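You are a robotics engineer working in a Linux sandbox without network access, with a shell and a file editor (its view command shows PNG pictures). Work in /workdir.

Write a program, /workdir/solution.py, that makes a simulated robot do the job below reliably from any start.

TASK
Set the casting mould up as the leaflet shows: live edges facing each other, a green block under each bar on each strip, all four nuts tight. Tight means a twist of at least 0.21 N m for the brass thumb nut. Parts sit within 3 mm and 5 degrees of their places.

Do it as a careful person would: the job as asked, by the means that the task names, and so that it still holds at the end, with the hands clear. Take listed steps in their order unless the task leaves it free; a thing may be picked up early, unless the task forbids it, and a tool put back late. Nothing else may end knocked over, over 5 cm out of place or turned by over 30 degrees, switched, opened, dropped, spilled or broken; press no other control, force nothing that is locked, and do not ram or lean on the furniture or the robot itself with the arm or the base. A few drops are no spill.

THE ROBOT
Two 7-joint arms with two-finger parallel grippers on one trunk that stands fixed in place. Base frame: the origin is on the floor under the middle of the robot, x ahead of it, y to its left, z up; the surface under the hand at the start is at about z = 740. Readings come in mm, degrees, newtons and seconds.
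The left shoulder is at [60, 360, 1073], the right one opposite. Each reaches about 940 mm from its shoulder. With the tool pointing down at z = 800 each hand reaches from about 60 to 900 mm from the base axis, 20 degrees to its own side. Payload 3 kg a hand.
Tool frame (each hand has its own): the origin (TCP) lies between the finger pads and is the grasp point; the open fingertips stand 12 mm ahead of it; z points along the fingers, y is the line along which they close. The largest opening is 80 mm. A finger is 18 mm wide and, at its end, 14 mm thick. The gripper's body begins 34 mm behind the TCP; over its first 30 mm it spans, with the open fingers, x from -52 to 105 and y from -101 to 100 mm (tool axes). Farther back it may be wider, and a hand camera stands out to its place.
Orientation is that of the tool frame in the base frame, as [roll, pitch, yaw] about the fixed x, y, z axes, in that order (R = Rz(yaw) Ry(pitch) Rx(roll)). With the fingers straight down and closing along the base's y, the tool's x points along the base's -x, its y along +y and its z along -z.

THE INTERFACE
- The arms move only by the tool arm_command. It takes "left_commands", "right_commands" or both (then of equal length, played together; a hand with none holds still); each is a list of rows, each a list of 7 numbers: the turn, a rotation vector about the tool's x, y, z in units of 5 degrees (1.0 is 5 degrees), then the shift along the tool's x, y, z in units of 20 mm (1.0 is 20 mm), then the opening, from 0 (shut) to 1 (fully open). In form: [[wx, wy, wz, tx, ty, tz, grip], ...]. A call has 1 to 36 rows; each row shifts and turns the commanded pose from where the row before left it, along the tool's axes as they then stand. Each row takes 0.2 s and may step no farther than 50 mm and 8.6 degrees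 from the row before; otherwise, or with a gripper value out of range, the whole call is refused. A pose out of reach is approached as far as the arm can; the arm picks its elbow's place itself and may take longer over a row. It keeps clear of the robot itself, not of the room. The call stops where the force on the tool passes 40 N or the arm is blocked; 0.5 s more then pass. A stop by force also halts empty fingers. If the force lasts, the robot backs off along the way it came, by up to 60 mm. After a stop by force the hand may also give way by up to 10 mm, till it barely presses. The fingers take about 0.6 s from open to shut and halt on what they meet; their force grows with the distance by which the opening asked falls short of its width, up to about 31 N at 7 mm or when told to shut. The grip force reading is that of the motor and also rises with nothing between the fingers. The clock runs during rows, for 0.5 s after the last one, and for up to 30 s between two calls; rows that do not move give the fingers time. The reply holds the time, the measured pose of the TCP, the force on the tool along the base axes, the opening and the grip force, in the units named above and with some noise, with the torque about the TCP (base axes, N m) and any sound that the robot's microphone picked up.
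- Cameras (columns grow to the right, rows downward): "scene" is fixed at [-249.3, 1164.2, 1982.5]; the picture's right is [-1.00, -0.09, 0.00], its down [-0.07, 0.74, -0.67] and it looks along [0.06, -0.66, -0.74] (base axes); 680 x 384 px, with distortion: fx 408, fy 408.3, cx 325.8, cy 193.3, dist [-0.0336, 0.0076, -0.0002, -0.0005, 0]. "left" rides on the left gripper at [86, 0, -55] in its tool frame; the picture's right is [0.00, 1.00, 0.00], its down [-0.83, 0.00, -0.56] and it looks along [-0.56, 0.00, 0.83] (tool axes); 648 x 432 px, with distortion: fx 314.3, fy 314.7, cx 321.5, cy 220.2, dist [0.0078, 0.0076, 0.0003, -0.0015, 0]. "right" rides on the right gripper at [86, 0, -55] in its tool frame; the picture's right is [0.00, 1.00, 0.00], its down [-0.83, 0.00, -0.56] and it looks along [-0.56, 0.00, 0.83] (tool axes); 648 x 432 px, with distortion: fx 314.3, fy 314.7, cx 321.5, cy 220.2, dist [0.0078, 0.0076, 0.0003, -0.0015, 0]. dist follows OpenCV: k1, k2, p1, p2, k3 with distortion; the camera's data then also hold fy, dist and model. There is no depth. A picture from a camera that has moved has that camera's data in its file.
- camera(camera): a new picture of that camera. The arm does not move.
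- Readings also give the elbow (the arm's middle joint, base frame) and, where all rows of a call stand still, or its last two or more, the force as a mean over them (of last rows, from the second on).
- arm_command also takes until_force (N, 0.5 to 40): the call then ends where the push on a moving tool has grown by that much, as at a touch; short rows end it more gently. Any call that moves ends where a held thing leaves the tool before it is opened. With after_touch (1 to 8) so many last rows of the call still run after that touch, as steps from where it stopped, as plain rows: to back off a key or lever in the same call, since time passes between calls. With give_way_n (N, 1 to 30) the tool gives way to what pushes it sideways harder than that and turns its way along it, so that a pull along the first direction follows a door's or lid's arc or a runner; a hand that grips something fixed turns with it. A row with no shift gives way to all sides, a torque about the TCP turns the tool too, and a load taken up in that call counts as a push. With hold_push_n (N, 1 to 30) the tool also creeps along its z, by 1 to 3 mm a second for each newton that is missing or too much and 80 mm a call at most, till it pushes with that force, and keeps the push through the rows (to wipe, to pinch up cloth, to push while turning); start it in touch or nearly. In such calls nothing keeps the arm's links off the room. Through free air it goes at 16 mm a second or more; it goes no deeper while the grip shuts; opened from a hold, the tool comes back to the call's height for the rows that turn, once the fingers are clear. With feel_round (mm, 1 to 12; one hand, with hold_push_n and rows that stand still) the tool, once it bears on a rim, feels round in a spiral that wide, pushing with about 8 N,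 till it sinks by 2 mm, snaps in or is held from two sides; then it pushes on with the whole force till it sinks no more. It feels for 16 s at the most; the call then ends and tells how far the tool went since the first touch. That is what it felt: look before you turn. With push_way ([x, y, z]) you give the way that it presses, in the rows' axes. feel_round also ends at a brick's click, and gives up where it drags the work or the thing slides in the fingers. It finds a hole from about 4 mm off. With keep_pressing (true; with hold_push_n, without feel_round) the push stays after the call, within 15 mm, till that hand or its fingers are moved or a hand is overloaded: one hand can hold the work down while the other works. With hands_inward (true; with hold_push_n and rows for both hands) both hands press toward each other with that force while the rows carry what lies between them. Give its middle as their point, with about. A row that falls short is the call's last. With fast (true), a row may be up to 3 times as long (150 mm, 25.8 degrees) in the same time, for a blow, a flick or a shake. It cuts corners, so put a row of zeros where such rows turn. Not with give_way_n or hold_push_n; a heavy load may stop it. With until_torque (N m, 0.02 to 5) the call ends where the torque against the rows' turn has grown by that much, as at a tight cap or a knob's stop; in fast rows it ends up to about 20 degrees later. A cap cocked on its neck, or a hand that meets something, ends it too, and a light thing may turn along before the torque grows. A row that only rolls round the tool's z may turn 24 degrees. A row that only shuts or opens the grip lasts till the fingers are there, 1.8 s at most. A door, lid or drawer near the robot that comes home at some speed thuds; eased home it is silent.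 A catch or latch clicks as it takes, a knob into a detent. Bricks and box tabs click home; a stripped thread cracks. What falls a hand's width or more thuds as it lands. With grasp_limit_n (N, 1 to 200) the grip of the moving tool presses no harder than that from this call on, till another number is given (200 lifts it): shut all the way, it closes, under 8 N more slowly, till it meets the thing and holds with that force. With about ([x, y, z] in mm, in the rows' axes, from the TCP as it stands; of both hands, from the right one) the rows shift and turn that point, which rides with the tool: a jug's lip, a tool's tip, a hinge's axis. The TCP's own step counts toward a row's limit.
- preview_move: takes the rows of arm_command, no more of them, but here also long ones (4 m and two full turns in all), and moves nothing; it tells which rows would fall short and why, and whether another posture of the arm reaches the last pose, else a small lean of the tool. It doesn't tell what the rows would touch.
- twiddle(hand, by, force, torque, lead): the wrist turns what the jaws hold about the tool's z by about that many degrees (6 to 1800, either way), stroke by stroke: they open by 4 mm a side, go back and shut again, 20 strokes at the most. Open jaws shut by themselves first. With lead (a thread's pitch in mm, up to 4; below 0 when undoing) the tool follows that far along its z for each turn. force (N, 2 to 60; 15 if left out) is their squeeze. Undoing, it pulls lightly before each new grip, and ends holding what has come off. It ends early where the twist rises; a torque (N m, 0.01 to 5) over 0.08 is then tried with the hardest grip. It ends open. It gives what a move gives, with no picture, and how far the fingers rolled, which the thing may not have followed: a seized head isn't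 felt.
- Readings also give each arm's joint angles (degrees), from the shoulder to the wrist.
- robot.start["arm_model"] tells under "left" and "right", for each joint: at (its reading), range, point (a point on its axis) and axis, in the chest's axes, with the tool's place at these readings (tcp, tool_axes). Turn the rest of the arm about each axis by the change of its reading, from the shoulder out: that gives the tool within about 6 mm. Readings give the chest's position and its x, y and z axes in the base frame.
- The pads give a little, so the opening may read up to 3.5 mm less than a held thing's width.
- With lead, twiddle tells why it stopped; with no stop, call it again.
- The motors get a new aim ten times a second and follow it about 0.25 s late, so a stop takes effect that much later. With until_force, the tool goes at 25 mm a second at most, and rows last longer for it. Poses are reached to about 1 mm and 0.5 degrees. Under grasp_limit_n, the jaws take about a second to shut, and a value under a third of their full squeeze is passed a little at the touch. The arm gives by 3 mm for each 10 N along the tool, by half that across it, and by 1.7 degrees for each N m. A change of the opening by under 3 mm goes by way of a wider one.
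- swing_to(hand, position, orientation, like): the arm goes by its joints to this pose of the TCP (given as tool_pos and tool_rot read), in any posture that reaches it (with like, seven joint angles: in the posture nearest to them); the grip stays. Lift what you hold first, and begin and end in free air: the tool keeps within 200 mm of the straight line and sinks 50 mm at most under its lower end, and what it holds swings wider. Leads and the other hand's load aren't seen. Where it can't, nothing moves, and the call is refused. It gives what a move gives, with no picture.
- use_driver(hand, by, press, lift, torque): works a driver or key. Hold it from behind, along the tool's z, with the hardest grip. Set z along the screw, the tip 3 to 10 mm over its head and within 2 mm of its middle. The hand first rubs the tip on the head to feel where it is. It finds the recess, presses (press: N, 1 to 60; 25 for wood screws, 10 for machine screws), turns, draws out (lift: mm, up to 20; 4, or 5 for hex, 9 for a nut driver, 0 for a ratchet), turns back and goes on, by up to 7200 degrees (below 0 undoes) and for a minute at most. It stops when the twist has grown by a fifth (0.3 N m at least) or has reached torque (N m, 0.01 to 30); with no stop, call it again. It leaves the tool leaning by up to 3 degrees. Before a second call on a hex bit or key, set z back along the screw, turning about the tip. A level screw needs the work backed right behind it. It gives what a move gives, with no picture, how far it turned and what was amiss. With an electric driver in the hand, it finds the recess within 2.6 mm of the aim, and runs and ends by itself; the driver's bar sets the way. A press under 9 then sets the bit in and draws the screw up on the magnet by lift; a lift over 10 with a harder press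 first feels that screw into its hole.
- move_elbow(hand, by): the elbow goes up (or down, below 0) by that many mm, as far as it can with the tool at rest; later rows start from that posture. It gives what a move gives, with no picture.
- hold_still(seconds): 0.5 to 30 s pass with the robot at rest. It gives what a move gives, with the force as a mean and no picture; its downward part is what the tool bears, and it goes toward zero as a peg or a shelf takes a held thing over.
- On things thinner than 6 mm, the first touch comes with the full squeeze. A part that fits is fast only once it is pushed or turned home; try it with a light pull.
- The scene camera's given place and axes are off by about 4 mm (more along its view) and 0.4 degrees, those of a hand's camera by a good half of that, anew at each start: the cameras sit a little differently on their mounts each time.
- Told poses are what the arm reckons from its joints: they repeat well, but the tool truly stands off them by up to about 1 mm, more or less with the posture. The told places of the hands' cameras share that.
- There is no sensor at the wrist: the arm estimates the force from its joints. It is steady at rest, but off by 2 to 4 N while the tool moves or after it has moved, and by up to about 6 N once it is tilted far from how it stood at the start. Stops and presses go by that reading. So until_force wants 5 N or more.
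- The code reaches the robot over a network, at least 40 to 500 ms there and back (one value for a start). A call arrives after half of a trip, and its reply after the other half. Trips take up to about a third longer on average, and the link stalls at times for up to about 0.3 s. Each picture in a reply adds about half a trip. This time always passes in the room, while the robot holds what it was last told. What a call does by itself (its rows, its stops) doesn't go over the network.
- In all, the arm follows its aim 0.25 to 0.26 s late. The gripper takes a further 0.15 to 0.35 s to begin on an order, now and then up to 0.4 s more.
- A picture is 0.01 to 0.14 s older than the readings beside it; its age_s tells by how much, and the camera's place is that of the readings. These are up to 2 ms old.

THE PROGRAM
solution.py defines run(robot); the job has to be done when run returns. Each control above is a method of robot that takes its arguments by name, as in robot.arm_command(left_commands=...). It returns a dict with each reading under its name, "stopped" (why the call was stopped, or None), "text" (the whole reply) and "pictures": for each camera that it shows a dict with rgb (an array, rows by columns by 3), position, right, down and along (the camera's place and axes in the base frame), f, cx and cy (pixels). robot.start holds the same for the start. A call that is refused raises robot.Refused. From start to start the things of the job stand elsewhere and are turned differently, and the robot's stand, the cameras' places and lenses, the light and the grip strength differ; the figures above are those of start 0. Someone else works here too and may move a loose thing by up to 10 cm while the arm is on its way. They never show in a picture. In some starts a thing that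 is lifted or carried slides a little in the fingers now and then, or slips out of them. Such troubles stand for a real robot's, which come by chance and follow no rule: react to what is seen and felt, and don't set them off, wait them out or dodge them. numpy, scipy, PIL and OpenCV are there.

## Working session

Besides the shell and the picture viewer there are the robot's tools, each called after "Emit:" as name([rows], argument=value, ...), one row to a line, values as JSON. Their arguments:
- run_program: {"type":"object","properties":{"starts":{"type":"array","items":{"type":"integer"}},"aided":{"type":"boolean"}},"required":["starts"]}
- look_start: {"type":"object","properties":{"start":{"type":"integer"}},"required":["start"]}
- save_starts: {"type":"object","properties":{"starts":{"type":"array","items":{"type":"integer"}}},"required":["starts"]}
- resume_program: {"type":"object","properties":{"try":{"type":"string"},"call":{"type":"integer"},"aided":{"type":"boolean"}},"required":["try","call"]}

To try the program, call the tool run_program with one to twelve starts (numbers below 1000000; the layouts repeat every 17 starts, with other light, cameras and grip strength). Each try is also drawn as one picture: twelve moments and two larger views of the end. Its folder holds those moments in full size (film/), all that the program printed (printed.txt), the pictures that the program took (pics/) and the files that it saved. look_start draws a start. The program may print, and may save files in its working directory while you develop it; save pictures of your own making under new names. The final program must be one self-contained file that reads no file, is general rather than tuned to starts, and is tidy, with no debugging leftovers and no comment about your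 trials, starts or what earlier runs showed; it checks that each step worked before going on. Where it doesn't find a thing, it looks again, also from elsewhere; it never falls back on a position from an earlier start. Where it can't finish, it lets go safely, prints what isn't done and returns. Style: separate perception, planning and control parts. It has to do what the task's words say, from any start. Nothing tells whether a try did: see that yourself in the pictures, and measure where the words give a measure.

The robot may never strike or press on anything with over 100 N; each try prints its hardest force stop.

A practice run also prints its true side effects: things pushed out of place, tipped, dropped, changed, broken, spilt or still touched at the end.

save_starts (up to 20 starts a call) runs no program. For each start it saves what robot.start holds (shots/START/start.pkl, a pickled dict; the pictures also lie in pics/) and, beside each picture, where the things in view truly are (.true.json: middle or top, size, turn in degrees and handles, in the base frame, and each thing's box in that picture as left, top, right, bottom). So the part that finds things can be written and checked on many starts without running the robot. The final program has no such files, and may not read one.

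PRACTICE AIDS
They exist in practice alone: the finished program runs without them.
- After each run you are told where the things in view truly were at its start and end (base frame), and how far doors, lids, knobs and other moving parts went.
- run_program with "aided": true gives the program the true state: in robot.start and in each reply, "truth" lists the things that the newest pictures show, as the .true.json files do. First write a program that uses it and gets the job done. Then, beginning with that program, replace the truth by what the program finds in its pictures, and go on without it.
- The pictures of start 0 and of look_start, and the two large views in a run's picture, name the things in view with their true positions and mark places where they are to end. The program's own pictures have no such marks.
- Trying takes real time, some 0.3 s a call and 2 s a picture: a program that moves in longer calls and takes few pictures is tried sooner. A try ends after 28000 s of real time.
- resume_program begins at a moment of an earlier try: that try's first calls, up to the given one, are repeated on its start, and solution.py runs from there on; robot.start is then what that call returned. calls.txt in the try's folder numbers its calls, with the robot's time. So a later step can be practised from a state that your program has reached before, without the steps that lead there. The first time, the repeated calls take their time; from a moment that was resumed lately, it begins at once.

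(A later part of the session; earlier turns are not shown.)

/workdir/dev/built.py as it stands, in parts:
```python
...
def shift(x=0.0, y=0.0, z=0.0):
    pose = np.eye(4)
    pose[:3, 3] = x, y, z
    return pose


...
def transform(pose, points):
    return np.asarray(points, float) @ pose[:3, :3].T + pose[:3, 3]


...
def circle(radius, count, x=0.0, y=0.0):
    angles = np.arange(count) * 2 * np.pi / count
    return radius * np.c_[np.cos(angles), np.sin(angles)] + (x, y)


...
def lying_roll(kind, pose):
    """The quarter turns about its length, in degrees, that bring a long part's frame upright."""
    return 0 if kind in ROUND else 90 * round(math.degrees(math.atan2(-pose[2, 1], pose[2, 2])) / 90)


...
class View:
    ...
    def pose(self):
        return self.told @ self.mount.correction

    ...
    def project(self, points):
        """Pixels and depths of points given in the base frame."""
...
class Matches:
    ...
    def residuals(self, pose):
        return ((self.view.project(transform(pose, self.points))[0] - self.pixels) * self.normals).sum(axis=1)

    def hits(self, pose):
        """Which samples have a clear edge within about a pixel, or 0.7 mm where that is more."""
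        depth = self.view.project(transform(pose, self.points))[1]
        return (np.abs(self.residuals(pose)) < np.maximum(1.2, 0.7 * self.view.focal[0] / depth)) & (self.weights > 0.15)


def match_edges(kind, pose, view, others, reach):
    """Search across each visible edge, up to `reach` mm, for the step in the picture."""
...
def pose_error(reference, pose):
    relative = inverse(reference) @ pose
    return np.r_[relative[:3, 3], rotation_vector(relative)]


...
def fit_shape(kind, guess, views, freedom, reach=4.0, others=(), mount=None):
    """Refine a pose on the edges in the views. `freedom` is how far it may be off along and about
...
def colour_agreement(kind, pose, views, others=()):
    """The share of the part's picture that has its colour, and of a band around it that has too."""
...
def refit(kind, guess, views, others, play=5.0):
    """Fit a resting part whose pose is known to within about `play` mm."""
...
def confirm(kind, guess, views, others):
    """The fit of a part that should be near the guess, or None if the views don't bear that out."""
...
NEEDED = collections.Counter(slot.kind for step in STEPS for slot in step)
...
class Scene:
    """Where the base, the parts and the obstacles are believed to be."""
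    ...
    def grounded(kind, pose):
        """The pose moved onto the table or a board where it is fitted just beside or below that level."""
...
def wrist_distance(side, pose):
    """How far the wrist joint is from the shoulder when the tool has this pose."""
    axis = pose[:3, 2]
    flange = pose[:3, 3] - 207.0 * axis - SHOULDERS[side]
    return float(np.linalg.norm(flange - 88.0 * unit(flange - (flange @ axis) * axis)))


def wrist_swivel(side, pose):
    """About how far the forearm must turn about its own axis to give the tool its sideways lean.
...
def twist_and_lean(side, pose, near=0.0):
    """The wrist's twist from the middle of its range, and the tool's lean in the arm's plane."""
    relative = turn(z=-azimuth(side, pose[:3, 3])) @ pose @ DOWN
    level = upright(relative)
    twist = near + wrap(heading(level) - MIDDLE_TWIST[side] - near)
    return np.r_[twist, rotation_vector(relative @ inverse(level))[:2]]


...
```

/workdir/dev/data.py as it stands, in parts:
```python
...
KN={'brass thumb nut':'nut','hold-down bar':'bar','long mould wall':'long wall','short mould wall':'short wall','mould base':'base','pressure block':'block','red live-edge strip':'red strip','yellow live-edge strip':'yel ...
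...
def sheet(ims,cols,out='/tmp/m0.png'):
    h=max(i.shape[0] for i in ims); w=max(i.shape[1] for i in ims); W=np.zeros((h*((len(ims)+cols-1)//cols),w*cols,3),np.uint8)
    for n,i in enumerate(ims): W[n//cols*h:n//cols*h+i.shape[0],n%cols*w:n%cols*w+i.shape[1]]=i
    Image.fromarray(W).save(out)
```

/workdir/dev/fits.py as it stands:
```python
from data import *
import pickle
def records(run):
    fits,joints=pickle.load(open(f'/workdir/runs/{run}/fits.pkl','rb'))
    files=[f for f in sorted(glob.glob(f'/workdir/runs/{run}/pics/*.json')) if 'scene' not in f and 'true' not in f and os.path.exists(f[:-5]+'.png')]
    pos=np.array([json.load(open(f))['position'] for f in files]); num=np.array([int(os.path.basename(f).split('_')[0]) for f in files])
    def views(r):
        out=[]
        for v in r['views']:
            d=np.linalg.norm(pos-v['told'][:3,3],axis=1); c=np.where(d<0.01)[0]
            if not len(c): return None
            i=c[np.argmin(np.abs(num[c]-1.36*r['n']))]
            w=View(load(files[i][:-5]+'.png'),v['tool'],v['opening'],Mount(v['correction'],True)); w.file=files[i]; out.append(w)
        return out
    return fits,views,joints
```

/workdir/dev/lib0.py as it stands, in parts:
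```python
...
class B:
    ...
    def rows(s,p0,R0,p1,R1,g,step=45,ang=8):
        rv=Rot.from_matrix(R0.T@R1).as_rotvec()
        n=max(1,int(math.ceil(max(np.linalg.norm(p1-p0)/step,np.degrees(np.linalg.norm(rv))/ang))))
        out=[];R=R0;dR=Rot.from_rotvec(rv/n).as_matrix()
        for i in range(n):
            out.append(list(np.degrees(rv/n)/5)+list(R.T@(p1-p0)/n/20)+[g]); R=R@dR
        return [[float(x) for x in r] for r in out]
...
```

View /tmp/m0.png

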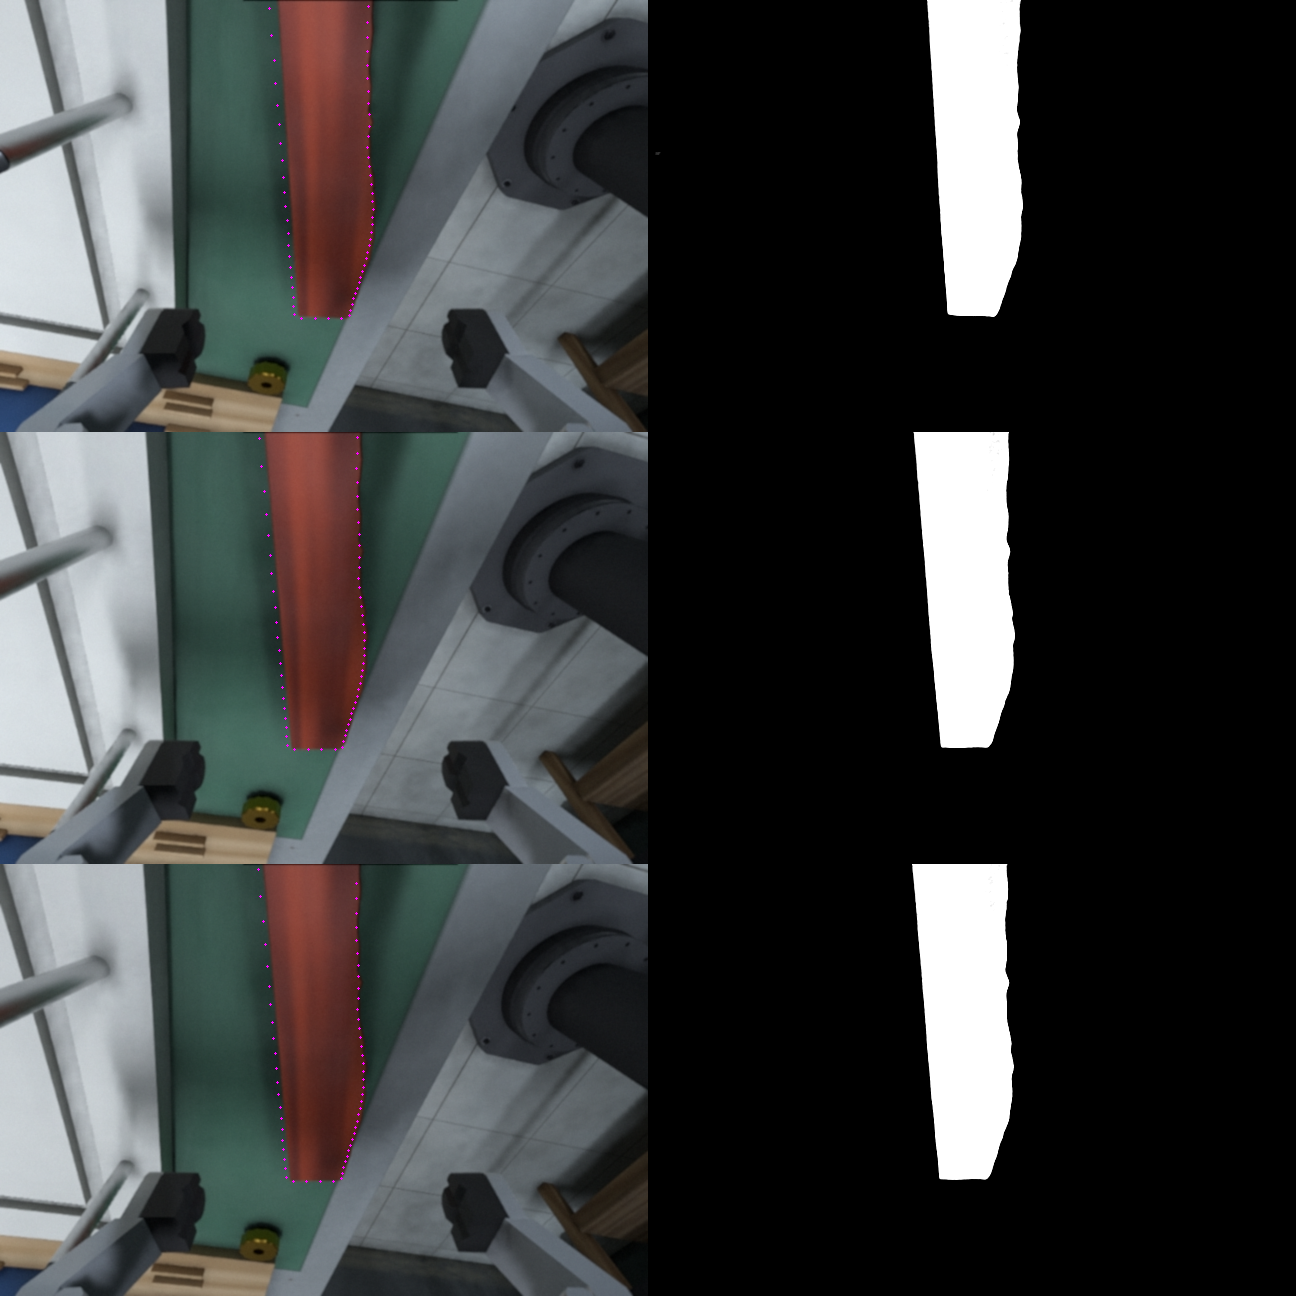

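```bash
cd /workdir/dev && cat > t21.py <<'EOF'
from fits import *
run=sys.argv[1]; F,V,_=records(run); ims=[]
for n in map(int,sys.argv[2:]):
    for r in F:
        if r['n']==n and r['what']=='confirm':
            vs=V(r); k=r['kind']
            for play in (3.0,8.0):
                f=refit(k,r['guess'],vs,r['others'],play)
                print(n,k,play,f'score {f.score:.2f} sup {f.support:.2f} n {f.count}',pose_error(r['guess'],f.pose),np.round(colour_agreement(k,f.pose,vs,r['others']),2))
            for v in vs:
                im=cv2.resize(v.pixels,None,fx=2,fy=2,interpolation=cv2.INTER_CUBIC)
                m=match_edges(k,f.pose,v,r['others'],0.8)
                if m:
                    for u,h,o in zip(v.project(transform(f.pose,m.points))[0],m.hits(f.pose),m.outline): cv2.circle(im,(int((u[0]+.5)*2),int((u[1]+.5)*2)),2 if o else 1,(0,255,0) if h else (255,0,255),-1)
                u=v.project(f.pose[:3,3])[0]*2
                ims.append(cv2.getRectSubPix(im,(760,760),(float(np.clip(u[0],380,916)),float(np.clip(u[1],380,484)))))
            break
sheet(ims,2)
EOF
python3 t21.py 031_start21 73
```

```text
73 red strip 3.0 score 0.37 sup 0.37 n 113 [-0.87 -1.13  0.51 -1.94 -0.07  0.26] [0.95 0.  ]
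73 red strip 8.0 score 0.33 sup 0.33 n 110 [-0.94 -1.15  0.59 -1.91 -0.12  0.22] [0.95 0.  ]
```

View /tmp/m0.png

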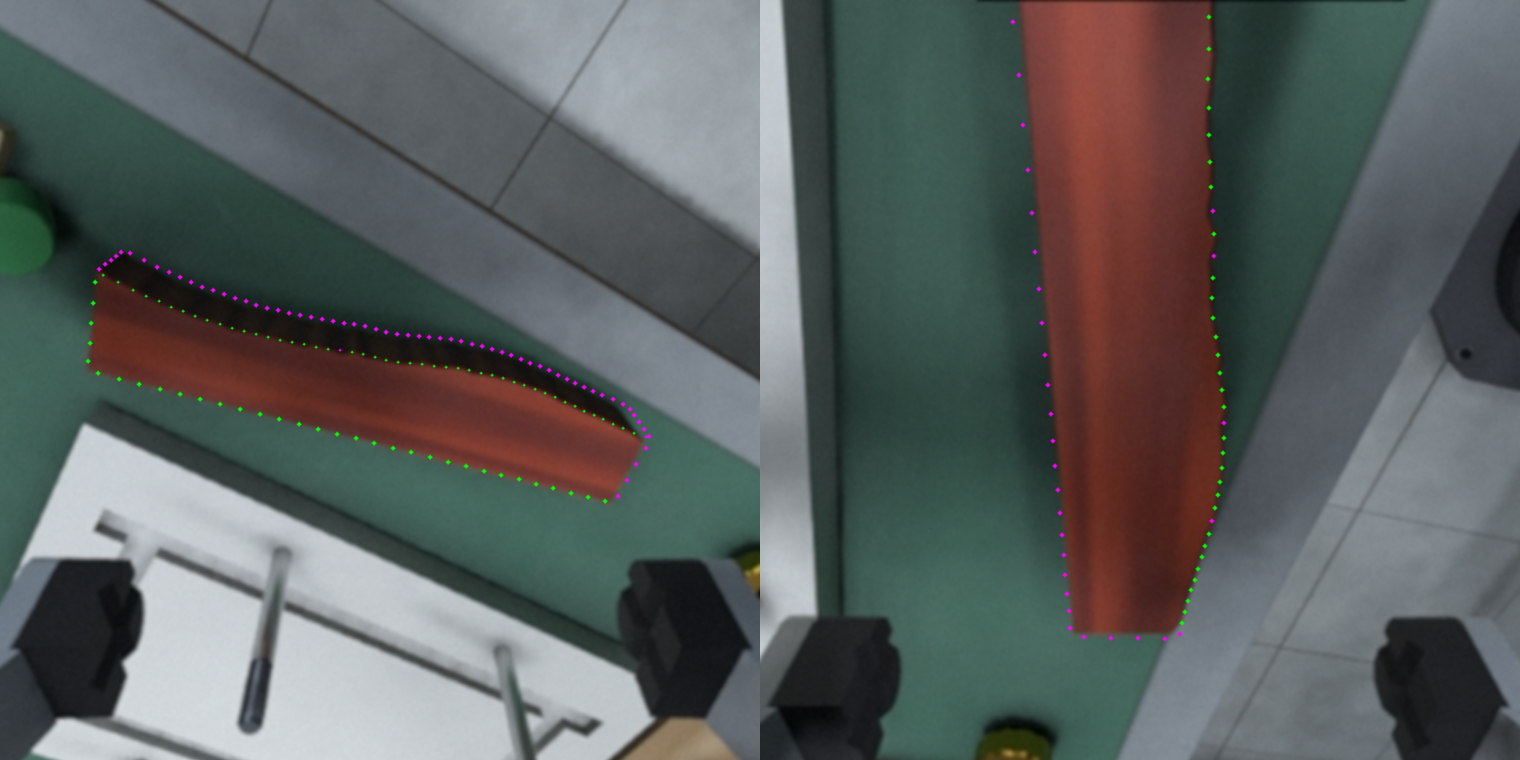

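```bash
cd /workdir/dev && cat > t22.py <<'EOF'
from fits import *
import collections
res=collections.defaultdict(list)
for run in sorted(os.listdir('../runs')):
    if not os.path.exists(f'../runs/{run}/fits.pkl') or run[:3]<'025': continue
    try: F,V,_=records(run)
    except Exception as e: continue
    for r in F:
        k=r['kind']
        if r['what']=='confirm' and k.endswith('strip') and r['guess'][2,3]<765 and not lying_roll(k,r['guess']):
            vs=V(r)
            if not vs or len(vs)<2: continue
            f=refit(k,r['guess'],vs,r['others'],3.0)
            if f.score<0.3: continue
            P=Scene.grounded(k,f.pose)
            f=fit_shape(k,P,vs,(3,3,0.2,0.05,0.05,1.5),3.0,r['others']); P=f.pose
            row={}
            for vi,v in enumerate(vs):
                m=match_edges(k,P,v,r['others'],2.0)
                if not m: continue
                d=v.project(transform(P,m.points))[1]; e=-m.residuals(P)*d/v.focal[0]; p=m.points
                cls=np.where(np.abs(p[:,0])>97.9,np.where(p[:,0]>0,'end+','end-'),np.where(p[:,1]>18.9,'sawn','live'))
                for c in ('end+','end-','sawn','live'):
                    for zz,zn in ((12,'top'),(-12,'bot')):
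                        for o in (0,1):
                            s=(cls==c)&(np.abs(p[:,2]-zz)<0.1)&(m.outline==o)
                            if s.sum()>2: res[k,c,zn,o].append((np.median(e[s]),np.mean(m.weights[s]>0.15)))
for key in sorted(res):
    a=np.array(res[key]); print(key,len(a),'res',np.percentile(a[:,0],(10,50,90)),'found',np.percentile(a[:,1],(10,50)))
EOF
python3 t22.py
```

```text
('red strip', 'end+', 'top', 1) 58 res [-0.69 -0.1  -0.01] found [1. 1.]
('red strip', 'end-', 'bot', 1) 16 res [-1.49 -0.52 -0.1 ] found [0.75 1.  ]
('red strip', 'end-', 'top', 0) 1 res [0.77 0.77 0.77] found [0.5 0.5]
('red strip', 'end-', 'top', 1) 48 res [-0.92 -0.16  0.07] found [1. 1.]
('red strip', 'live', 'bot', 1) 51 res [-0.61 -0.34  0.06] found [0.   0.24]
('red strip', 'live', 'top', 0) 32 res [-0.62 -0.46 -0.08] found [0.98 1.  ]
('red strip', 'live', 'top', 1) 39 res [-0.64 -0.26  0.1 ] found [1. 1.]
('red strip', 'sawn', 'bot', 1) 9 res [-0.61 -0.26 -0.  ] found [1. 1.]
('red strip', 'sawn', 'top', 0) 8 res [-0.42 -0.02  0.13] found [1. 1.]
('red strip', 'sawn', 'top', 1) 57 res [-0.62 -0.28 -0.03] found [1. 1.]
('yellow strip', 'end+', 'top', 1) 30 res [-0.52 -0.21 -0.03] found [0.98 1.  ]
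('yellow strip', 'end-', 'bot', 1) 3 res [-0.65 -0.14 -0.06] found [0.68 1.  ]
('yellow strip', 'end-', 'top', 1) 31 res [-0.7  -0.29  0.08] found [1. 1.]
('yellow strip', 'live', 'bot', 1) 29 res [-0.04  0.08  0.9 ] found [0.   0.15]
('yellow strip', 'live', 'top', 0) 18 res [-0.1   0.08  0.19] found [0.99 1.  ]
('yellow strip', 'live', 'top', 1) 18 res [-0.43 -0.14  0.12] found [1. 1.]
('yellow strip', 'sawn', 'bot', 1) 7 res [-0.23 -0.02  0.2 ] found [0.99 1.  ]
('yellow strip', 'sawn', 'top', 0) 7 res [-0.02  0.15  0.43] found [1. 1.]
('yellow strip', 'sawn', 'top', 1) 29 res [-0.19  0.02  0.13] found [0.82 1.  ]
```

```bash
cd /workdir && for s in 21 25 28 29 31 32; do echo "== $s"; grep -a -e 'STOP' -e 'HEARD' -e ' search ' -e '^[a-z]' -e SWING runs/031_start$s/printed.txt | cut -c1-170; done
```

```text
== 21
a red strip is not where it was
[67|104]  search red strip ['[664.7 -56.8 751.3] h-76.7 t0.4 r0 s0.61 ERR[ 0.7  1.2 -0.7] t0']
a red strip is not where it was
[84|131]  search red strip ['[664.5 -56.9 751.5] h-76.8 t0.6 r0 s0.62 ERR[ 0.5  1.1 -0.5] t0']
a red strip is not where it was
[101|159]  search red strip ['[664.8 -56.8 751.3] h-76.8 t0.5 r0 s0.63 ERR[ 0.8  1.2 -0.7] t0']
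[270|435] SWING left [3.0, -6.7, 4.7, 128.0, 0.4, 58.6, 7.2]
the base doesn't show where it was
[500|754] STOP stopped in row 9 (right hand): the held thing left the tool; the commanded pose is now the measured one
the right arm was stopped: stopped in row 9 (right hand): the held thing left the tool; the commanded pose is now the measured one
[512|768]  search bar ['[ 793.3 -257.5  754. ] h-0.8 t2.0 r0 s0.87 ERR[-0.7  0.5 -1. ] t0']
the fingers missed a bar
a bar is not where it was
[559|837]  search bar ['[ 864.9 -341.4  754.7] h3.7 t0.9 r0 s0.84 ERR[ 0.9  0.6 -0.3] t0']
== 25
a yellow strip doesn't sit right
[266|439] STOP stopped in row 11 (right hand): the held thing left the tool; the commanded pose is now the measured one
the right arm was stopped: stopped in row 11 (right hand): the held thing left the tool; the commanded pose is now the measured one
[278|455]  search block ['[ 460.9 -137.1  753. ] h-174.7 t90.9 r0 s0.88 ERR[-0.1 -1.1  1. ] t90']
[420|716] STOP stopped in row 1 (right hand): the held thing left the tool; the commanded pose is now the measured one
the right arm can't rise
[425|726] SWING right [-0.4, -7.1, 5.1, 128.5, 0.6, 58.7, 4.3]
[434|736]  search bar ['[ 588.9 -318.   754.4] h1.4 t0.6 r0 s0.89 ERR[-1.1 -1.  -0.6] t0']
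[567|1068] STOP stopped in row 1 (left hand): the held thing left the tool; the commanded pose is now the measured one
the left arm was stopped: stopped in row 1 (left hand): the held thing left the tool; the commanded pose is now the measured one
[579|1086]  search nut ['[482.5 433.8 756.7] h-0.0 t0.2 r0 s0.93 ERR[ 1.5 -0.2  0.7] t0']
== 28
a red strip is not where it was
[87|152]  search red strip ['[ 490.1 -128.3  759.9] h179.7 t0.2 r0 s0.91 ERR[ 0.1 -0.3 -1.1] t0']
a long wall doesn't sit right
[190|347] SWING left [3.6, -8.2, 25.5, 128.8, 4.0, 58.6, 27.1]
a long wall doesn't sit right
[430|759] STOP stopped in row 1 (right hand): the held thing left the tool; the commanded pose is now the measured one
the right arm was stopped: stopped in row 1 (right hand): the held thing left the tool; the commanded pose is now the measured one
[442|775]  search bar ['[ 489.5 -266.5  753.7] h-0.5 t1.0 r0 s0.89 ERR[-0.5  0.5 -1.3] t0']
[455|804] HEARD ['heard: thud']
[455|804] STOP stopped in row 14 (right hand): the held thing left the tool; the commanded pose is now the measured one
the right arm was stopped: stopped in row 14 (right hand): the held thing left the tool; the commanded pose is now the measured one
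[467|823]  search bar ['[ 485.3 -211.3  753.7] h24.2 t0.2 r0 s0.90 ERR[-0.7 -0.3 -1.3] t0']
[480|849] STOP stopped in row 1 (right hand): the held thing left the tool; the commanded pose is now the measured one
the right arm was stopped: stopped in row 1 (right hand): the held thing left the tool; the commanded pose is now the measured one
[488|863] SWING right [-0.7, -28.4, 17.2, 147.7, 9.2, 59.9, 9.9]
[494|872]  search bar ['[ 485.5 -211.1  754.4] h24.5 t0.1 r0 s0.86 ERR[-0.5 -0.1 -0.6] t0']
[507|901] HEARD ['heard: thud']
[507|901] STOP stopped in row 11 (right hand): the held thing left the tool; the commanded pose is now the measured one
the right arm was stopped: stopped in row 11 (right hand): the held thing left the tool; the commanded pose is now the measured one
[519|918]  search bar ['[ 481.7 -160.6  753.8] h45.9 t2.0 r0 s0.94 ERR[-0.3  0.4 -1.2] t0']
[560|996] STOP stopped in row 1 (left hand): the held thing left the tool; the commanded pose is now the measured one
the left arm was stopped: stopped in row 1 (left hand): the held thing left the tool; the commanded pose is now the measured one
[572|1012]  search nut ['[400.4 527.9 748.2] h-0.0 t1.1 r0 s0.89 ERR[ 0.4 -0.1  1.2] t0']
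[585|1044] STOP stopped in row 11 (left hand): the held thing left the tool; the commanded pose is now the measured one
the left arm was stopped: stopped in row 11 (left hand): the held thing left the tool; the commanded pose is now the measured one
[590|1054] SWING left [8.4, -24.2, 19.9, 144.0, 9.5, 59.2, 21.5]
[599|1067]  search nut ['[390.3 320.6 757.6] h-0.1 t8.9 r0 s0.92 ERR[-0.7 -0.4  0.6] t5']
[790|1575] SWING left [9.7, -14.7, 28.5, 134.6, 8.5, 58.7, 33.0]
== 29
[107|142] STOP stopped in row 1 (left hand): the held thing left the tool; the commanded pose is now the measured one
the left arm was stopped: stopped in row 1 (left hand): the held thing left the tool; the commanded pose is now the measured one
[119|153]  search long wall ['[449.7 245.4 769.4] h179.9 t0.7 r0 s0.80 ERR[ 0.7 -0.6 -0.6] t0']
[207|280] STOP stopped in row 5 (right hand): the held thing left the tool; the commanded pose is now the measured one
the right arm was stopped: stopped in row 5 (right hand): the held thing left the tool; the commanded pose is now the measured one
[219|292]  search short wall ['[271.2 203.7 760.4] h75.8 t1.7 r0 s0.90 ERR[-0.8  0.7 -0.6] t0']
the hand met something on its way down to a bar
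the hand met something on its way down to a bar
a bar is not where it was
[376|495]  search bar ['[ 430.4 -361.1  754.6] h0.0 t0.8 r0 s0.89 ERR[ 0.4 -0.1 -0.4] t0']
[389|521] SWING right [0.1, -32.8, -0.3, 152.1, 0.0, 60.7, 0.0]
[438|594] STOP stopped in row 3 (left hand): the held thing left the tool; the commanded pose is now the measured one
lifting a nut failed: stopped in row 3 (left hand): the held thing left the tool; the commanded pose is now the measured one
[450|608]  search nut ['[386.9 497.4 747. ] h0.0 t1.6 r0 s0.92 ERR[ 41.9 133.4 -10. ] t7']
the fingers have lost a nut on its stud
the left arm fell short
== 31
[161|222] STOP stopped in row 3 (left hand): the held thing left the tool; the commanded pose is now the measured one
the left arm was stopped: stopped in row 3 (left hand): the held thing left the tool; the commanded pose is now the measured one
[173|234]  search long wall ['[550.4 245.1 769.1] h-179.8 t0.3 r0 s0.77 ERR[ 0.4  0.1 -0.9] t0']
== 32
the fingers missed a red strip
a red strip is not where it was
[79|115]  search red strip ['[ 523.4 -277.9  759.7] h-178.0 t0.7 r0 s0.92 ERR[-0.6  1.1 -1.3] t0']
```

```bash
cd /workdir/dev && cat > t23.py <<'EOF'
from fits import *
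run=sys.argv[1]; F,V,J=records(run); a,b=map(int,sys.argv[2:4])
for n,h,p,r,q in J:
    if a<=n<=b:
        P=shift(*p); P[:3,:3]=Rotation.from_euler('xyz',r,degrees=True).as_matrix()
        w=(q[6]+45)*(1 if h=='left' else -1)
        print(n,h,np.round(p),'J',np.round(q),f'wound {w:.0f} tw',np.round(twist_and_lean(h,P,w)),f'span {wrist_distance(h,P):.0f}')
EOF
python3 t23.py 031_start29 426 500 | cut -c1-170; grep -a -A40 '^\[450|' ../runs/031_start29/printed.txt | cut -c1-160 | tail -32
```

```text
427 right [ 401. -520. 1081.] J [ -7. -32. -17. 147. -10.  64. -16.] wound -28 tw [-20.  -0.   0.] span 360
429 left [390. 499. 834.] J [  68.  -23. -101.  156.  -42.   36.   36.] wound 81 tw [52. -1.  8.] span 300
432 left [388. 499. 818.] J [  69.  -28. -107.  158.  -65.   30.   -0.] wound 44 tw [-1. -0. -0.] span 272
434 left [388. 499. 818.] J [  69.  -28. -107.  158.  -65.   30.   -0.] wound 44 tw [-1. -0. -0.] span 272
435 left [387. 500. 791.] J [  78.  -31. -118.  156.  -73.   28.    5.] wound 50 tw [-1. -0. -0.] span 278
436 left [387. 500. 756.] J [  86.  -37. -127.  152.  -84.   28.   12.] wound 57 tw [-1. -0. -0.] span 289
437 left [387. 500. 756.] J [  86.  -37. -127.  152.  -84.   28.   12.] wound 57 tw [-1. -0. -0.] span 289
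438 left [387. 499. 791.] J [  78.  -31. -118.  156.  -74.   28.    5.] wound 50 tw [-1. -0. -0.] span 278
439 left [387. 499. 791.] J [  78.  -31. -118.  156.  -74.   28.    5.] wound 50 tw [-1. -0. -0.] span 278
440 left [387. 499. 791.] J [  78.  -31. -118.  156.  -74.   28.    5.] wound 50 tw [-1. -0. -0.] span 278
441 left [387. 500. 840.] J [ 59. -28. -96. 159. -59.  32.  -5.] wound 40 tw [-1. -0. -0.] span 268
443 left [331. 531. 981.] J [ 25. -51. -55. 159. -48.  72. -22.] wound 23 tw [-17.   7.   4.] span 274
446 left [355. 444. 980.] J [ 18. -41. -39. 163. -22.  59.  60.] wound 105 tw [89. -5.  6.] span 269
449 left [387. 641. 941.] J [ 45. -62. -85. 138. -53.  73. -94.] wound -49 tw [-86. -10.   9.] span 388
452 left [387. 527. 829.] J [  54.  -61. -101.  151.  -68.   55.  -78.] wound -33 tw [-72. -12.   6.] span 306
455 left [387. 497. 818.] J [  62.  -47. -102.  156.  -79.   47.  -15.] wound 30 tw [-23.   0.  -0.] span 271
457 left [387. 497. 818.] J [  62.  -47. -102.  156.  -79.   47.  -15.] wound 30 tw [-23.   0.  -0.] span 271
459 left [388. 498. 819.] J [  62.  -45. -102.  156.  -78.   45.    6.] wound 51 tw [-0.  0. -0.] span 271
460 left [387. 498. 791.] J [  68.  -47. -110.  155.  -84.   44.   10.] wound 55 tw [-1.  0. -0.] span 277
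461 left [388. 499. 756.] J [  74.  -50. -118.  152.  -91.   43.   14.] wound 59 tw [-1.  0. -0.] span 289
462 left [388. 499. 756.] J [  74.  -50. -118.  152.  -91.   43.   14.] wound 59 tw [-1.  0. -0.] span 289
463 left [387. 498. 791.] J [  68.  -46. -109.  155.  -84.   44.   10.] wound 55 tw [-1.  0. -0.] span 277
465 left [393.  78. 864.] J [132. -53. -97. 144. -70.  57.  -4.] wound 41 tw [-6.  0.  0.] span 349
467 left [396.  79. 864.] J [132. -53. -97. 143. -70.  57.  -4.] wound 41 tw [-6.  0.  0.] span 350
468 left [396.  78. 850.] J [ 134.  -53. -100.  143.  -72.   56.   -3.] wound 42 tw [-6.  0.  0.] span 351
469 left [394.  77. 848.] J [ 134.  -53. -100.  143.  -72.   55.   -2.] wound 42 tw [-5. -0. -0.] span 349
470 left [394.  79. 848.] J [ 133.  -53. -100.  143.  -73.   55.   -3.] wound 42 tw [-5. -0. -0.] span 347
471 left [395.  81. 844.] J [ 133.  -53. -101.  143.  -73.   55.   -4.] wound 42 tw [-6. -0.  0.] span 349
472 left [395.  81. 844.] J [ 133.  -53. -101.  143.  -73.   55.   -3.] wound 42 tw [-6. -0. -0.] span 348
473 left [395.  83. 842.] J [ 131.  -64.  -98.  143.  -79.   65. -130.] wound -85 tw [-135.    0.    0.] span 348
474 left [394.  82. 839.] J [ 153.  -21. -119.  147.  -40.   29.  118.] wound 164 tw [135.  -0.   0.] span 349
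475 left [395.  82. 838.] J [ 133.  -58. -101.  143.  -77.   59. -131.] wound -86 tw [-135.    0.    0.] span 348
476 left [394.  81. 837.] J [ 153.  -21. -120.  147.  -41.   28.  119.] wound 164 tw [135.  -0.   0.] span 348
477 left [395.  82. 837.] J [ 133.  -57. -101.  143.  -76.   58. -131.] wound -86 tw [-135.   -0.    0.] span 349
478 left [393.  81. 837.] J [ 153.  -21. -120.  147.  -41.   28.  119.] wound 164 tw [135.  -0.   0.] span 349
479 left [395.  81. 836.] J [ 134.  -57. -101.  143.  -76.   58. -131.] wound -86 tw [-135.   -0.   -0.] span 349
480 left [394.  81. 836.] J [ 153.  -21. -120.  147.  -41.   28.  120.] wound 165 tw [135.  -0.   0.] span 349
481 left [395.  81. 835.] J [ 134.  -57. -102.  143.  -76.   58. -131.] wound -86 tw [-135.   -0.    0.] span 349
482 left [394.  81. 835.] J [ 154.  -21. -121.  147.  -41.   28.  119.] wound 164 tw [135.  -0.   0.] span 349
483 left [395.  81. 834.] J [ 134.  -57. -102.  143.  -76.   57. -131.] wound -86 tw [-135.    0.   -0.] span 349
484 left [393.  81. 834.] J [ 155.  -21. -122.  147.  -40.   28.  119.] wound 164 tw [135.  -0.   0.] span 348
485 left [395.  82. 834.] J [ 134.  -56. -102.  143.  -76.   57. -131.] wound -86 tw [-135.    0.   -0.] span 349
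486 left [394.  81. 833.] J [ 155.  -21. -122.  147.  -40.   28.  118.] wound 164 tw [135.  -0.   0.] span 349
487 left [395.  82. 833.] J [ 134.  -56. -102.  143.  -76.   57. -131.] wound -86 tw [-135.    0.    0.] span 350
488 left [393.  81. 832.] J [ 156.  -21. -123.  147.  -40.   27.  119.] wound 164 tw [135.  -0.  -0.] span 348
489 left [393.  83. 832.] J [ 143.  -33. -112.  145.  -58.   37.   46.] wound 92 tw [51.  0.  0.] span 348
490 left [393.  83. 832.] J [ 143.  -33. -112.  145.  -58.   37.   46.] wound 92 tw [51.  0.  0.] span 348
491 left [394.  81. 882.] J [131. -30. -96. 146. -49.  41.  41.] wound 86 tw [52. -0. -0.] span 348
493 left [299.  52. 833.] J [ 149.  -35. -105.  148.  -54.   46.   30.] wound 76 tw [37.  1.  8.] span 332
496 left [298.  54. 818.] J [ 144.  -45. -105.  151.  -75.   45.  -33.] wound 12 tw [-38.  -0.  -0.] span 303
498 left [298.  54. 818.] J [ 144.  -45. -105.  151.  -75.   45.  -33.] wound 12 tw [-38.  -0.  -0.] span 303
499 left [298.  54. 791.] J [ 149.  -47. -112.  149.  -80.   43.  -30.] wound 15 tw [-38.  -0.  -0.] span 309
500 left [298.  54. 756.] J [ 152.  -54. -117.  147.  -89.   46.  -26.] wound 19 tw [-38.  -0.  -0.] span 319
[466|632]  base [472.7  23.7 758.7] h-90.4 t0.1 d [ 0.   2.4 -0.   0. ]  ERR[ 0.7 -4.3  0.7] t0
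[468|634]   lower gap 9.6 xy [ 0.6 -0.5] F [-1.1  0.6 -0.7] T [ 0.4 -0.8  0.8] stopped in row 7 (
[469|636]   press [-0.4 -0.   7.3] F [-0.7 -1.7  4.7] T [ 2.3 -2.1  0.3] 
[470|637]   press [-0.1  0.2  7. ] F [-0.1 -2.5  5.6] T [ 2.1 -0.6 -0.9] 
[471|638]   press [0.2 0.9 3.1] F [-0.5  0.4  5.1] T [ 1.7 -0.7  1.8] 
[472|640]   close w 26.9 F [ 2.5 -1.1  2.7] Tz 0.18
[491|711] plan nut [298.2  53.9 747.8] h45.0 t1.9 left c5 hold[0.  0.  8.5] p0 tw[-37.9  -0.   -0. ] -> slot [395.2 -30.7 824.1]
[497|716]  confirm nut [298.4  53.6 747.3] h0.0 t2.1 s0.83 d[ -0.1  -0.3  -0.5   0.6  -0.4 -45. ] ERR[ 1.4 -0.4  0.3] t0
[497|716] plan nut [298.4  53.6 747.8] h0.0 t2.1 left c5 hold[0.  0.  8.5] p0 tw[-37.8   0.    0. ] -> slot [395.2 -30.7 824.1]
[500|724]   lower gap -0.4 xy [-0.6  0.4] F [-0.3 -0.5  0.2] T [ 0.6  0.5 -0.2] 
[501|725]   close w 27.3 F [-0.3 -0.1 -0.1] Tz -0.11
[501|725]   take left [ 0.1 -0.   8. ] planned [0.  0.  8.5] J [ 151.9  -53.8 -117.3  146.7  -88.7   45.8  -26.2]
[505|729]  held nut s0.81 n38 d(tool)[0.  0.8 0.2] rot[-0.3  0.3 -0. ] in tool [0.1 0.8 8.2] ERR[0.5 0.7 0.2] t0
[507|732]   lower gap 9.7 xy [-1.1 -0.2] F [-1.1 -0.7  1.2] T [ 2.6 -0.4  0.3] stopped in row 7 (
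[508|733]   press [0.3 1.  8.6] F [-1.4  0.4  5.6] T [2.4 0.3 1.7] 
[509|735]   press [ 0.8 -0.3  8.6] F [-2.1 -0.3  7.7] T [ 1.6  0.1 -0.5] 
[510|736]   press [ 0.7 -0.5  8.4] F [-1.8 -2.4  7.6] T [ 2.  -0.9 -0.1] 
[511|737]   press [-0.6 -0.5  8.4] F [-3.9  0.3  8.1] T [ 0.4  0.8 -1.7] 
[512|739]   press [-1.1  0.8  8.4] F [-5.6  3.2  5.8] T [ 0.1  0.6 -1.1] 
[513|740]   press [0.6 0.9 8.5] F [-1.1  1.9  7.5] T [-0.2 -0.5  0. ] 
[514|742]   press [1.6 0.6 8.3] F [0.7 3.1 8.4] T [2.  0.7 0.5] 
[515|743]   press [1.4 0.1 8.4] F [ 1.2 -1.2  7. ] T [ 1.1  0.6 -0.4] 
[516|744]   press [ 1.4 -0.4  8.3] F [ 0.9 -0.7  7.1] T [0.5 0.1 0.2] 
[517|746]   press [ 1.  -1.5  8.4] F [-1.1 -2.3  5.7] T [ 1.1 -1.1 -0.3] 
[518|747]   press [ 0.3  0.1 -0.2] F [-3.9  1.3  7.5] T [-2.   0.9  1.1] 
[519|748]   close w 26.5 F [-3.7  3.7  5.6] Tz -0.04
[521|754] SHORT ['rm can: row 13 (row 13: joint 1, 7 at its end (1 is at the shoulder); short by 2.0 mm and 8.0 degrees)'] [163.9, -39.6, -117.6, 130.6, -54.8, 
the fingers have lost a nut on its stud
the left arm fell short
Not done, still to be placed or tightened: nut, nut, nut, nut
[527|762] END 12:20:36
                                                                                                                                                                
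```

```bash
cd /workdir/dev && cat > t24.py <<'EOF'
from fits import *
for run in sorted(os.listdir('../runs')):
    if run[:3]<'031' or not os.path.exists(f'../runs/{run}/fits.pkl'): continue
    F,V,J=records(run); rows=[]
    for n,h,p,r,q in J:
        P=shift(*p); P[:3,:3]=Rotation.from_euler('xyz',r,degrees=True).as_matrix()
        w=(q[6]+45)*(1 if h=='left' else -1); tw=twist_and_lean(h,P,w)[0]
        rows.append((n,abs(w-tw),wrist_swivel(h,P),abs(q[0]),abs(q[2]),abs(q[4]),h=='left'))
    a=np.array(rows); ex=a[:,1]-0.8*a[:,2]
    def episodes(m):
        out=[]
        for side in (0,1):
            mm=m[a[:,6]==side]; nn=a[a[:,6]==side,0]; out+=[int(x) for x in nn[1:][mm[1:]&~mm[:-1]]]
        return sorted(out)
    print(run,len(a),'mismatch pct',np.percentile(ex,(50,75,90,99)).round(),'n>35',(ex>35).sum(),'j3>90',(a[:,4]>90).sum(),'j1>120',(a[:,3]>120).sum(), episodes(ex>35)[:12])
EOF
python3 t24.py
```

```text
031_start21 528 mismatch pct [ 7. 11. 16. 26.] n>35 0 j3>90 2 j1>120 2 []
031_start23 68 mismatch pct [ 6.  8.  9. 12.] n>35 0 j3>90 0 j1>120 0 []
031_start25 471 mismatch pct [ 9. 14. 21. 36.] n>35 6 j3>90 11 j1>120 10 [417]
031_start27 221 mismatch pct [ 8. 14. 23. 34.] n>35 2 j3>90 2 j1>120 2 [158]
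031_start28 525 mismatch pct [13. 21. 31. 42.] n>35 25 j3>90 12 j1>120 0 [415, 426, 476, 577, 637, 731, 758, 760, 762, 764, 766, 768]
031_start29 323 mismatch pct [14. 31. 47. 58.] n>35 70 j3>90 84 j1>120 55 [346, 357, 372, 378, 384, 432, 455, 475, 477, 479, 481, 483]
031_start31 425 mismatch pct [ 6. 11. 20. 28.] n>35 4 j3>90 0 j1>120 0 [555]
031_start32 427 mismatch pct [12. 19. 27. 34.] n>35 0 j3>90 0 j1>120 0 []
```

```bash
cd /workdir && mkdir -p dev/bak/v5 && cp src/*.py dev/bak/v5/ && cp dev/built.py dev/bak/v5/built.txt && cat dev/edit.py && cat > dev/t25.py <<'EOF'
# re-run all recorded close-look confirms; print score distribution and errors against the truth
from fits import *
import collections,multiprocessing as mp
def one(run):
    out=[]
    try: F,V,_=records(run)
    except Exception: return out
    for r in F:
        k=r['kind']
        if r['what']!='confirm' or not r['truth']: continue
        vs=V(r)
        if not vs: continue
        insp=any(q is not r and q['n']==r['n'] and q['what']=='confirm' for q in F)
        if insp!=bool(os.environ.get('INSP')): continue
        f=confirm(k,r['guess'],vs,r['others'])
        c=[t for t in r['truth'] if KN.get(t['name'])==k]
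        P=f.pose if f else r['guess']
        e=min((np.linalg.norm(P[:3,3]-t['centre']) for t in c),default=-1)
        s=f.score if f else -refit(k,r['guess'],vs,r['others'],3.0).score
        out.append((k,run,r['n'],s,e,r['score']))
    return out
runs=[r for r in sorted(os.listdir('../runs')) if os.path.exists(f'../runs/{r}/fits.pkl') and r[:3]>=os.environ.get('FROM','025')]
with mp.Pool(2) as p: R=sum(p.map(one,runs,1),[])
for k in NEEDED:
    a=[x for x in R if x[0]==k]; good=[x for x in a if x[3]>0 and x[4]<5]
    if not good: continue
    print(k,len(a),'good score pct',np.percentile([x[3] for x in good],(0,5,25,50)),'old',np.percentile([x[5] or 0 for x in good],(0,5,25,50)),'err',np.percentile([x[4] for x in good],(50,90)))
    bad=[x for x in a if not (x[3]>0 and x[4]<5) and not (x[3]>0.75 and x[4]>25)]
    print('     ',' '.join(f'{x[1][:3]}_{x[1][9:]}@{x[2]}:s{x[3]:.2f},e{x[4]:.0f}' for x in bad[:14]),len(bad))
EOF
cd dev && time python3 t25.py
```

```text
def sub(f,a,b):
    f='/workdir/src/'+f if not f.startswith('/') else f
    s=open(f).read(); assert s.count(a)==1,(f,s.count(a),a); open(f,'w').write(s.replace(a,b))
def between(f,a,b,new):
    """replace from the start of a up to the start of b (b=None: to the end)"""
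    f='/workdir/src/'+f if not f.startswith('/') else f
    s=open(f).read(); assert s.count(a)==1,(f,s.count(a),a); i=s.index(a); j=len(s) if b is None else s.index(b,i+1)
    open(f,'w').write(s[:i]+new+s[j:])
yellow strip 19 good score pct [0.55 0.59 0.63 0.67] old [0.55 0.59 0.63 0.67] err [1.12 2.19]
       0
red strip 38 good score pct [0.57 0.59 0.62 0.64] old [0.57 0.59 0.61 0.63] err [1.07 1.79]
      026_10@56:s-0.40,e30 031_21@56:s-0.42,e2 031_21@73:s-0.37,e1 031_21@90:s-0.37,e1 031_23@56:s-0.08,e34 031_28@76:s-0.40,e10 031_32@68:s-0.13,e65 7
long wall 48 good score pct [0.49 0.55 0.62 0.7 ] old [0.   0.47 0.57 0.64] err [1.3 1.9]
       0
short wall 30 good score pct [0.61 0.63 0.74 0.84] old [0.61 0.63 0.74 0.84] err [1.67 2.47]
       0
block 62 good score pct [0.6  0.68 0.85 0.91] old [0.6  0.68 0.85 0.91] err [1.11 1.63]
      026_6@465:s-0.10,e14 031_27@291:s-0.47,e1 031_27@308:s-0.47,e1 031_27@325:s-0.42,e1 031_27@342:s-0.46,e2 031_27@359:s-0.51,e1 031_27@376:s-0.52,e1 031_27@393:s-0.48,e1 031_27@410:s-0.44,e1 9
bar 30 good score pct [0.83 0.83 0.86 0.89] old [0.83 0.83 0.86 0.89] err [1.51 2.45]
      031_21@548:s-0.00,e84 031_29@343:s0.48,e57 031_29@365:s-0.12,e57 3
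nut 61 good score pct [0.68 0.72 0.83 0.85] old [0.68 0.72 0.83 0.85] err [1.12 1.85]
       0
real	1m11.358s
user	2m9.728s
sys	0m2.194s
```

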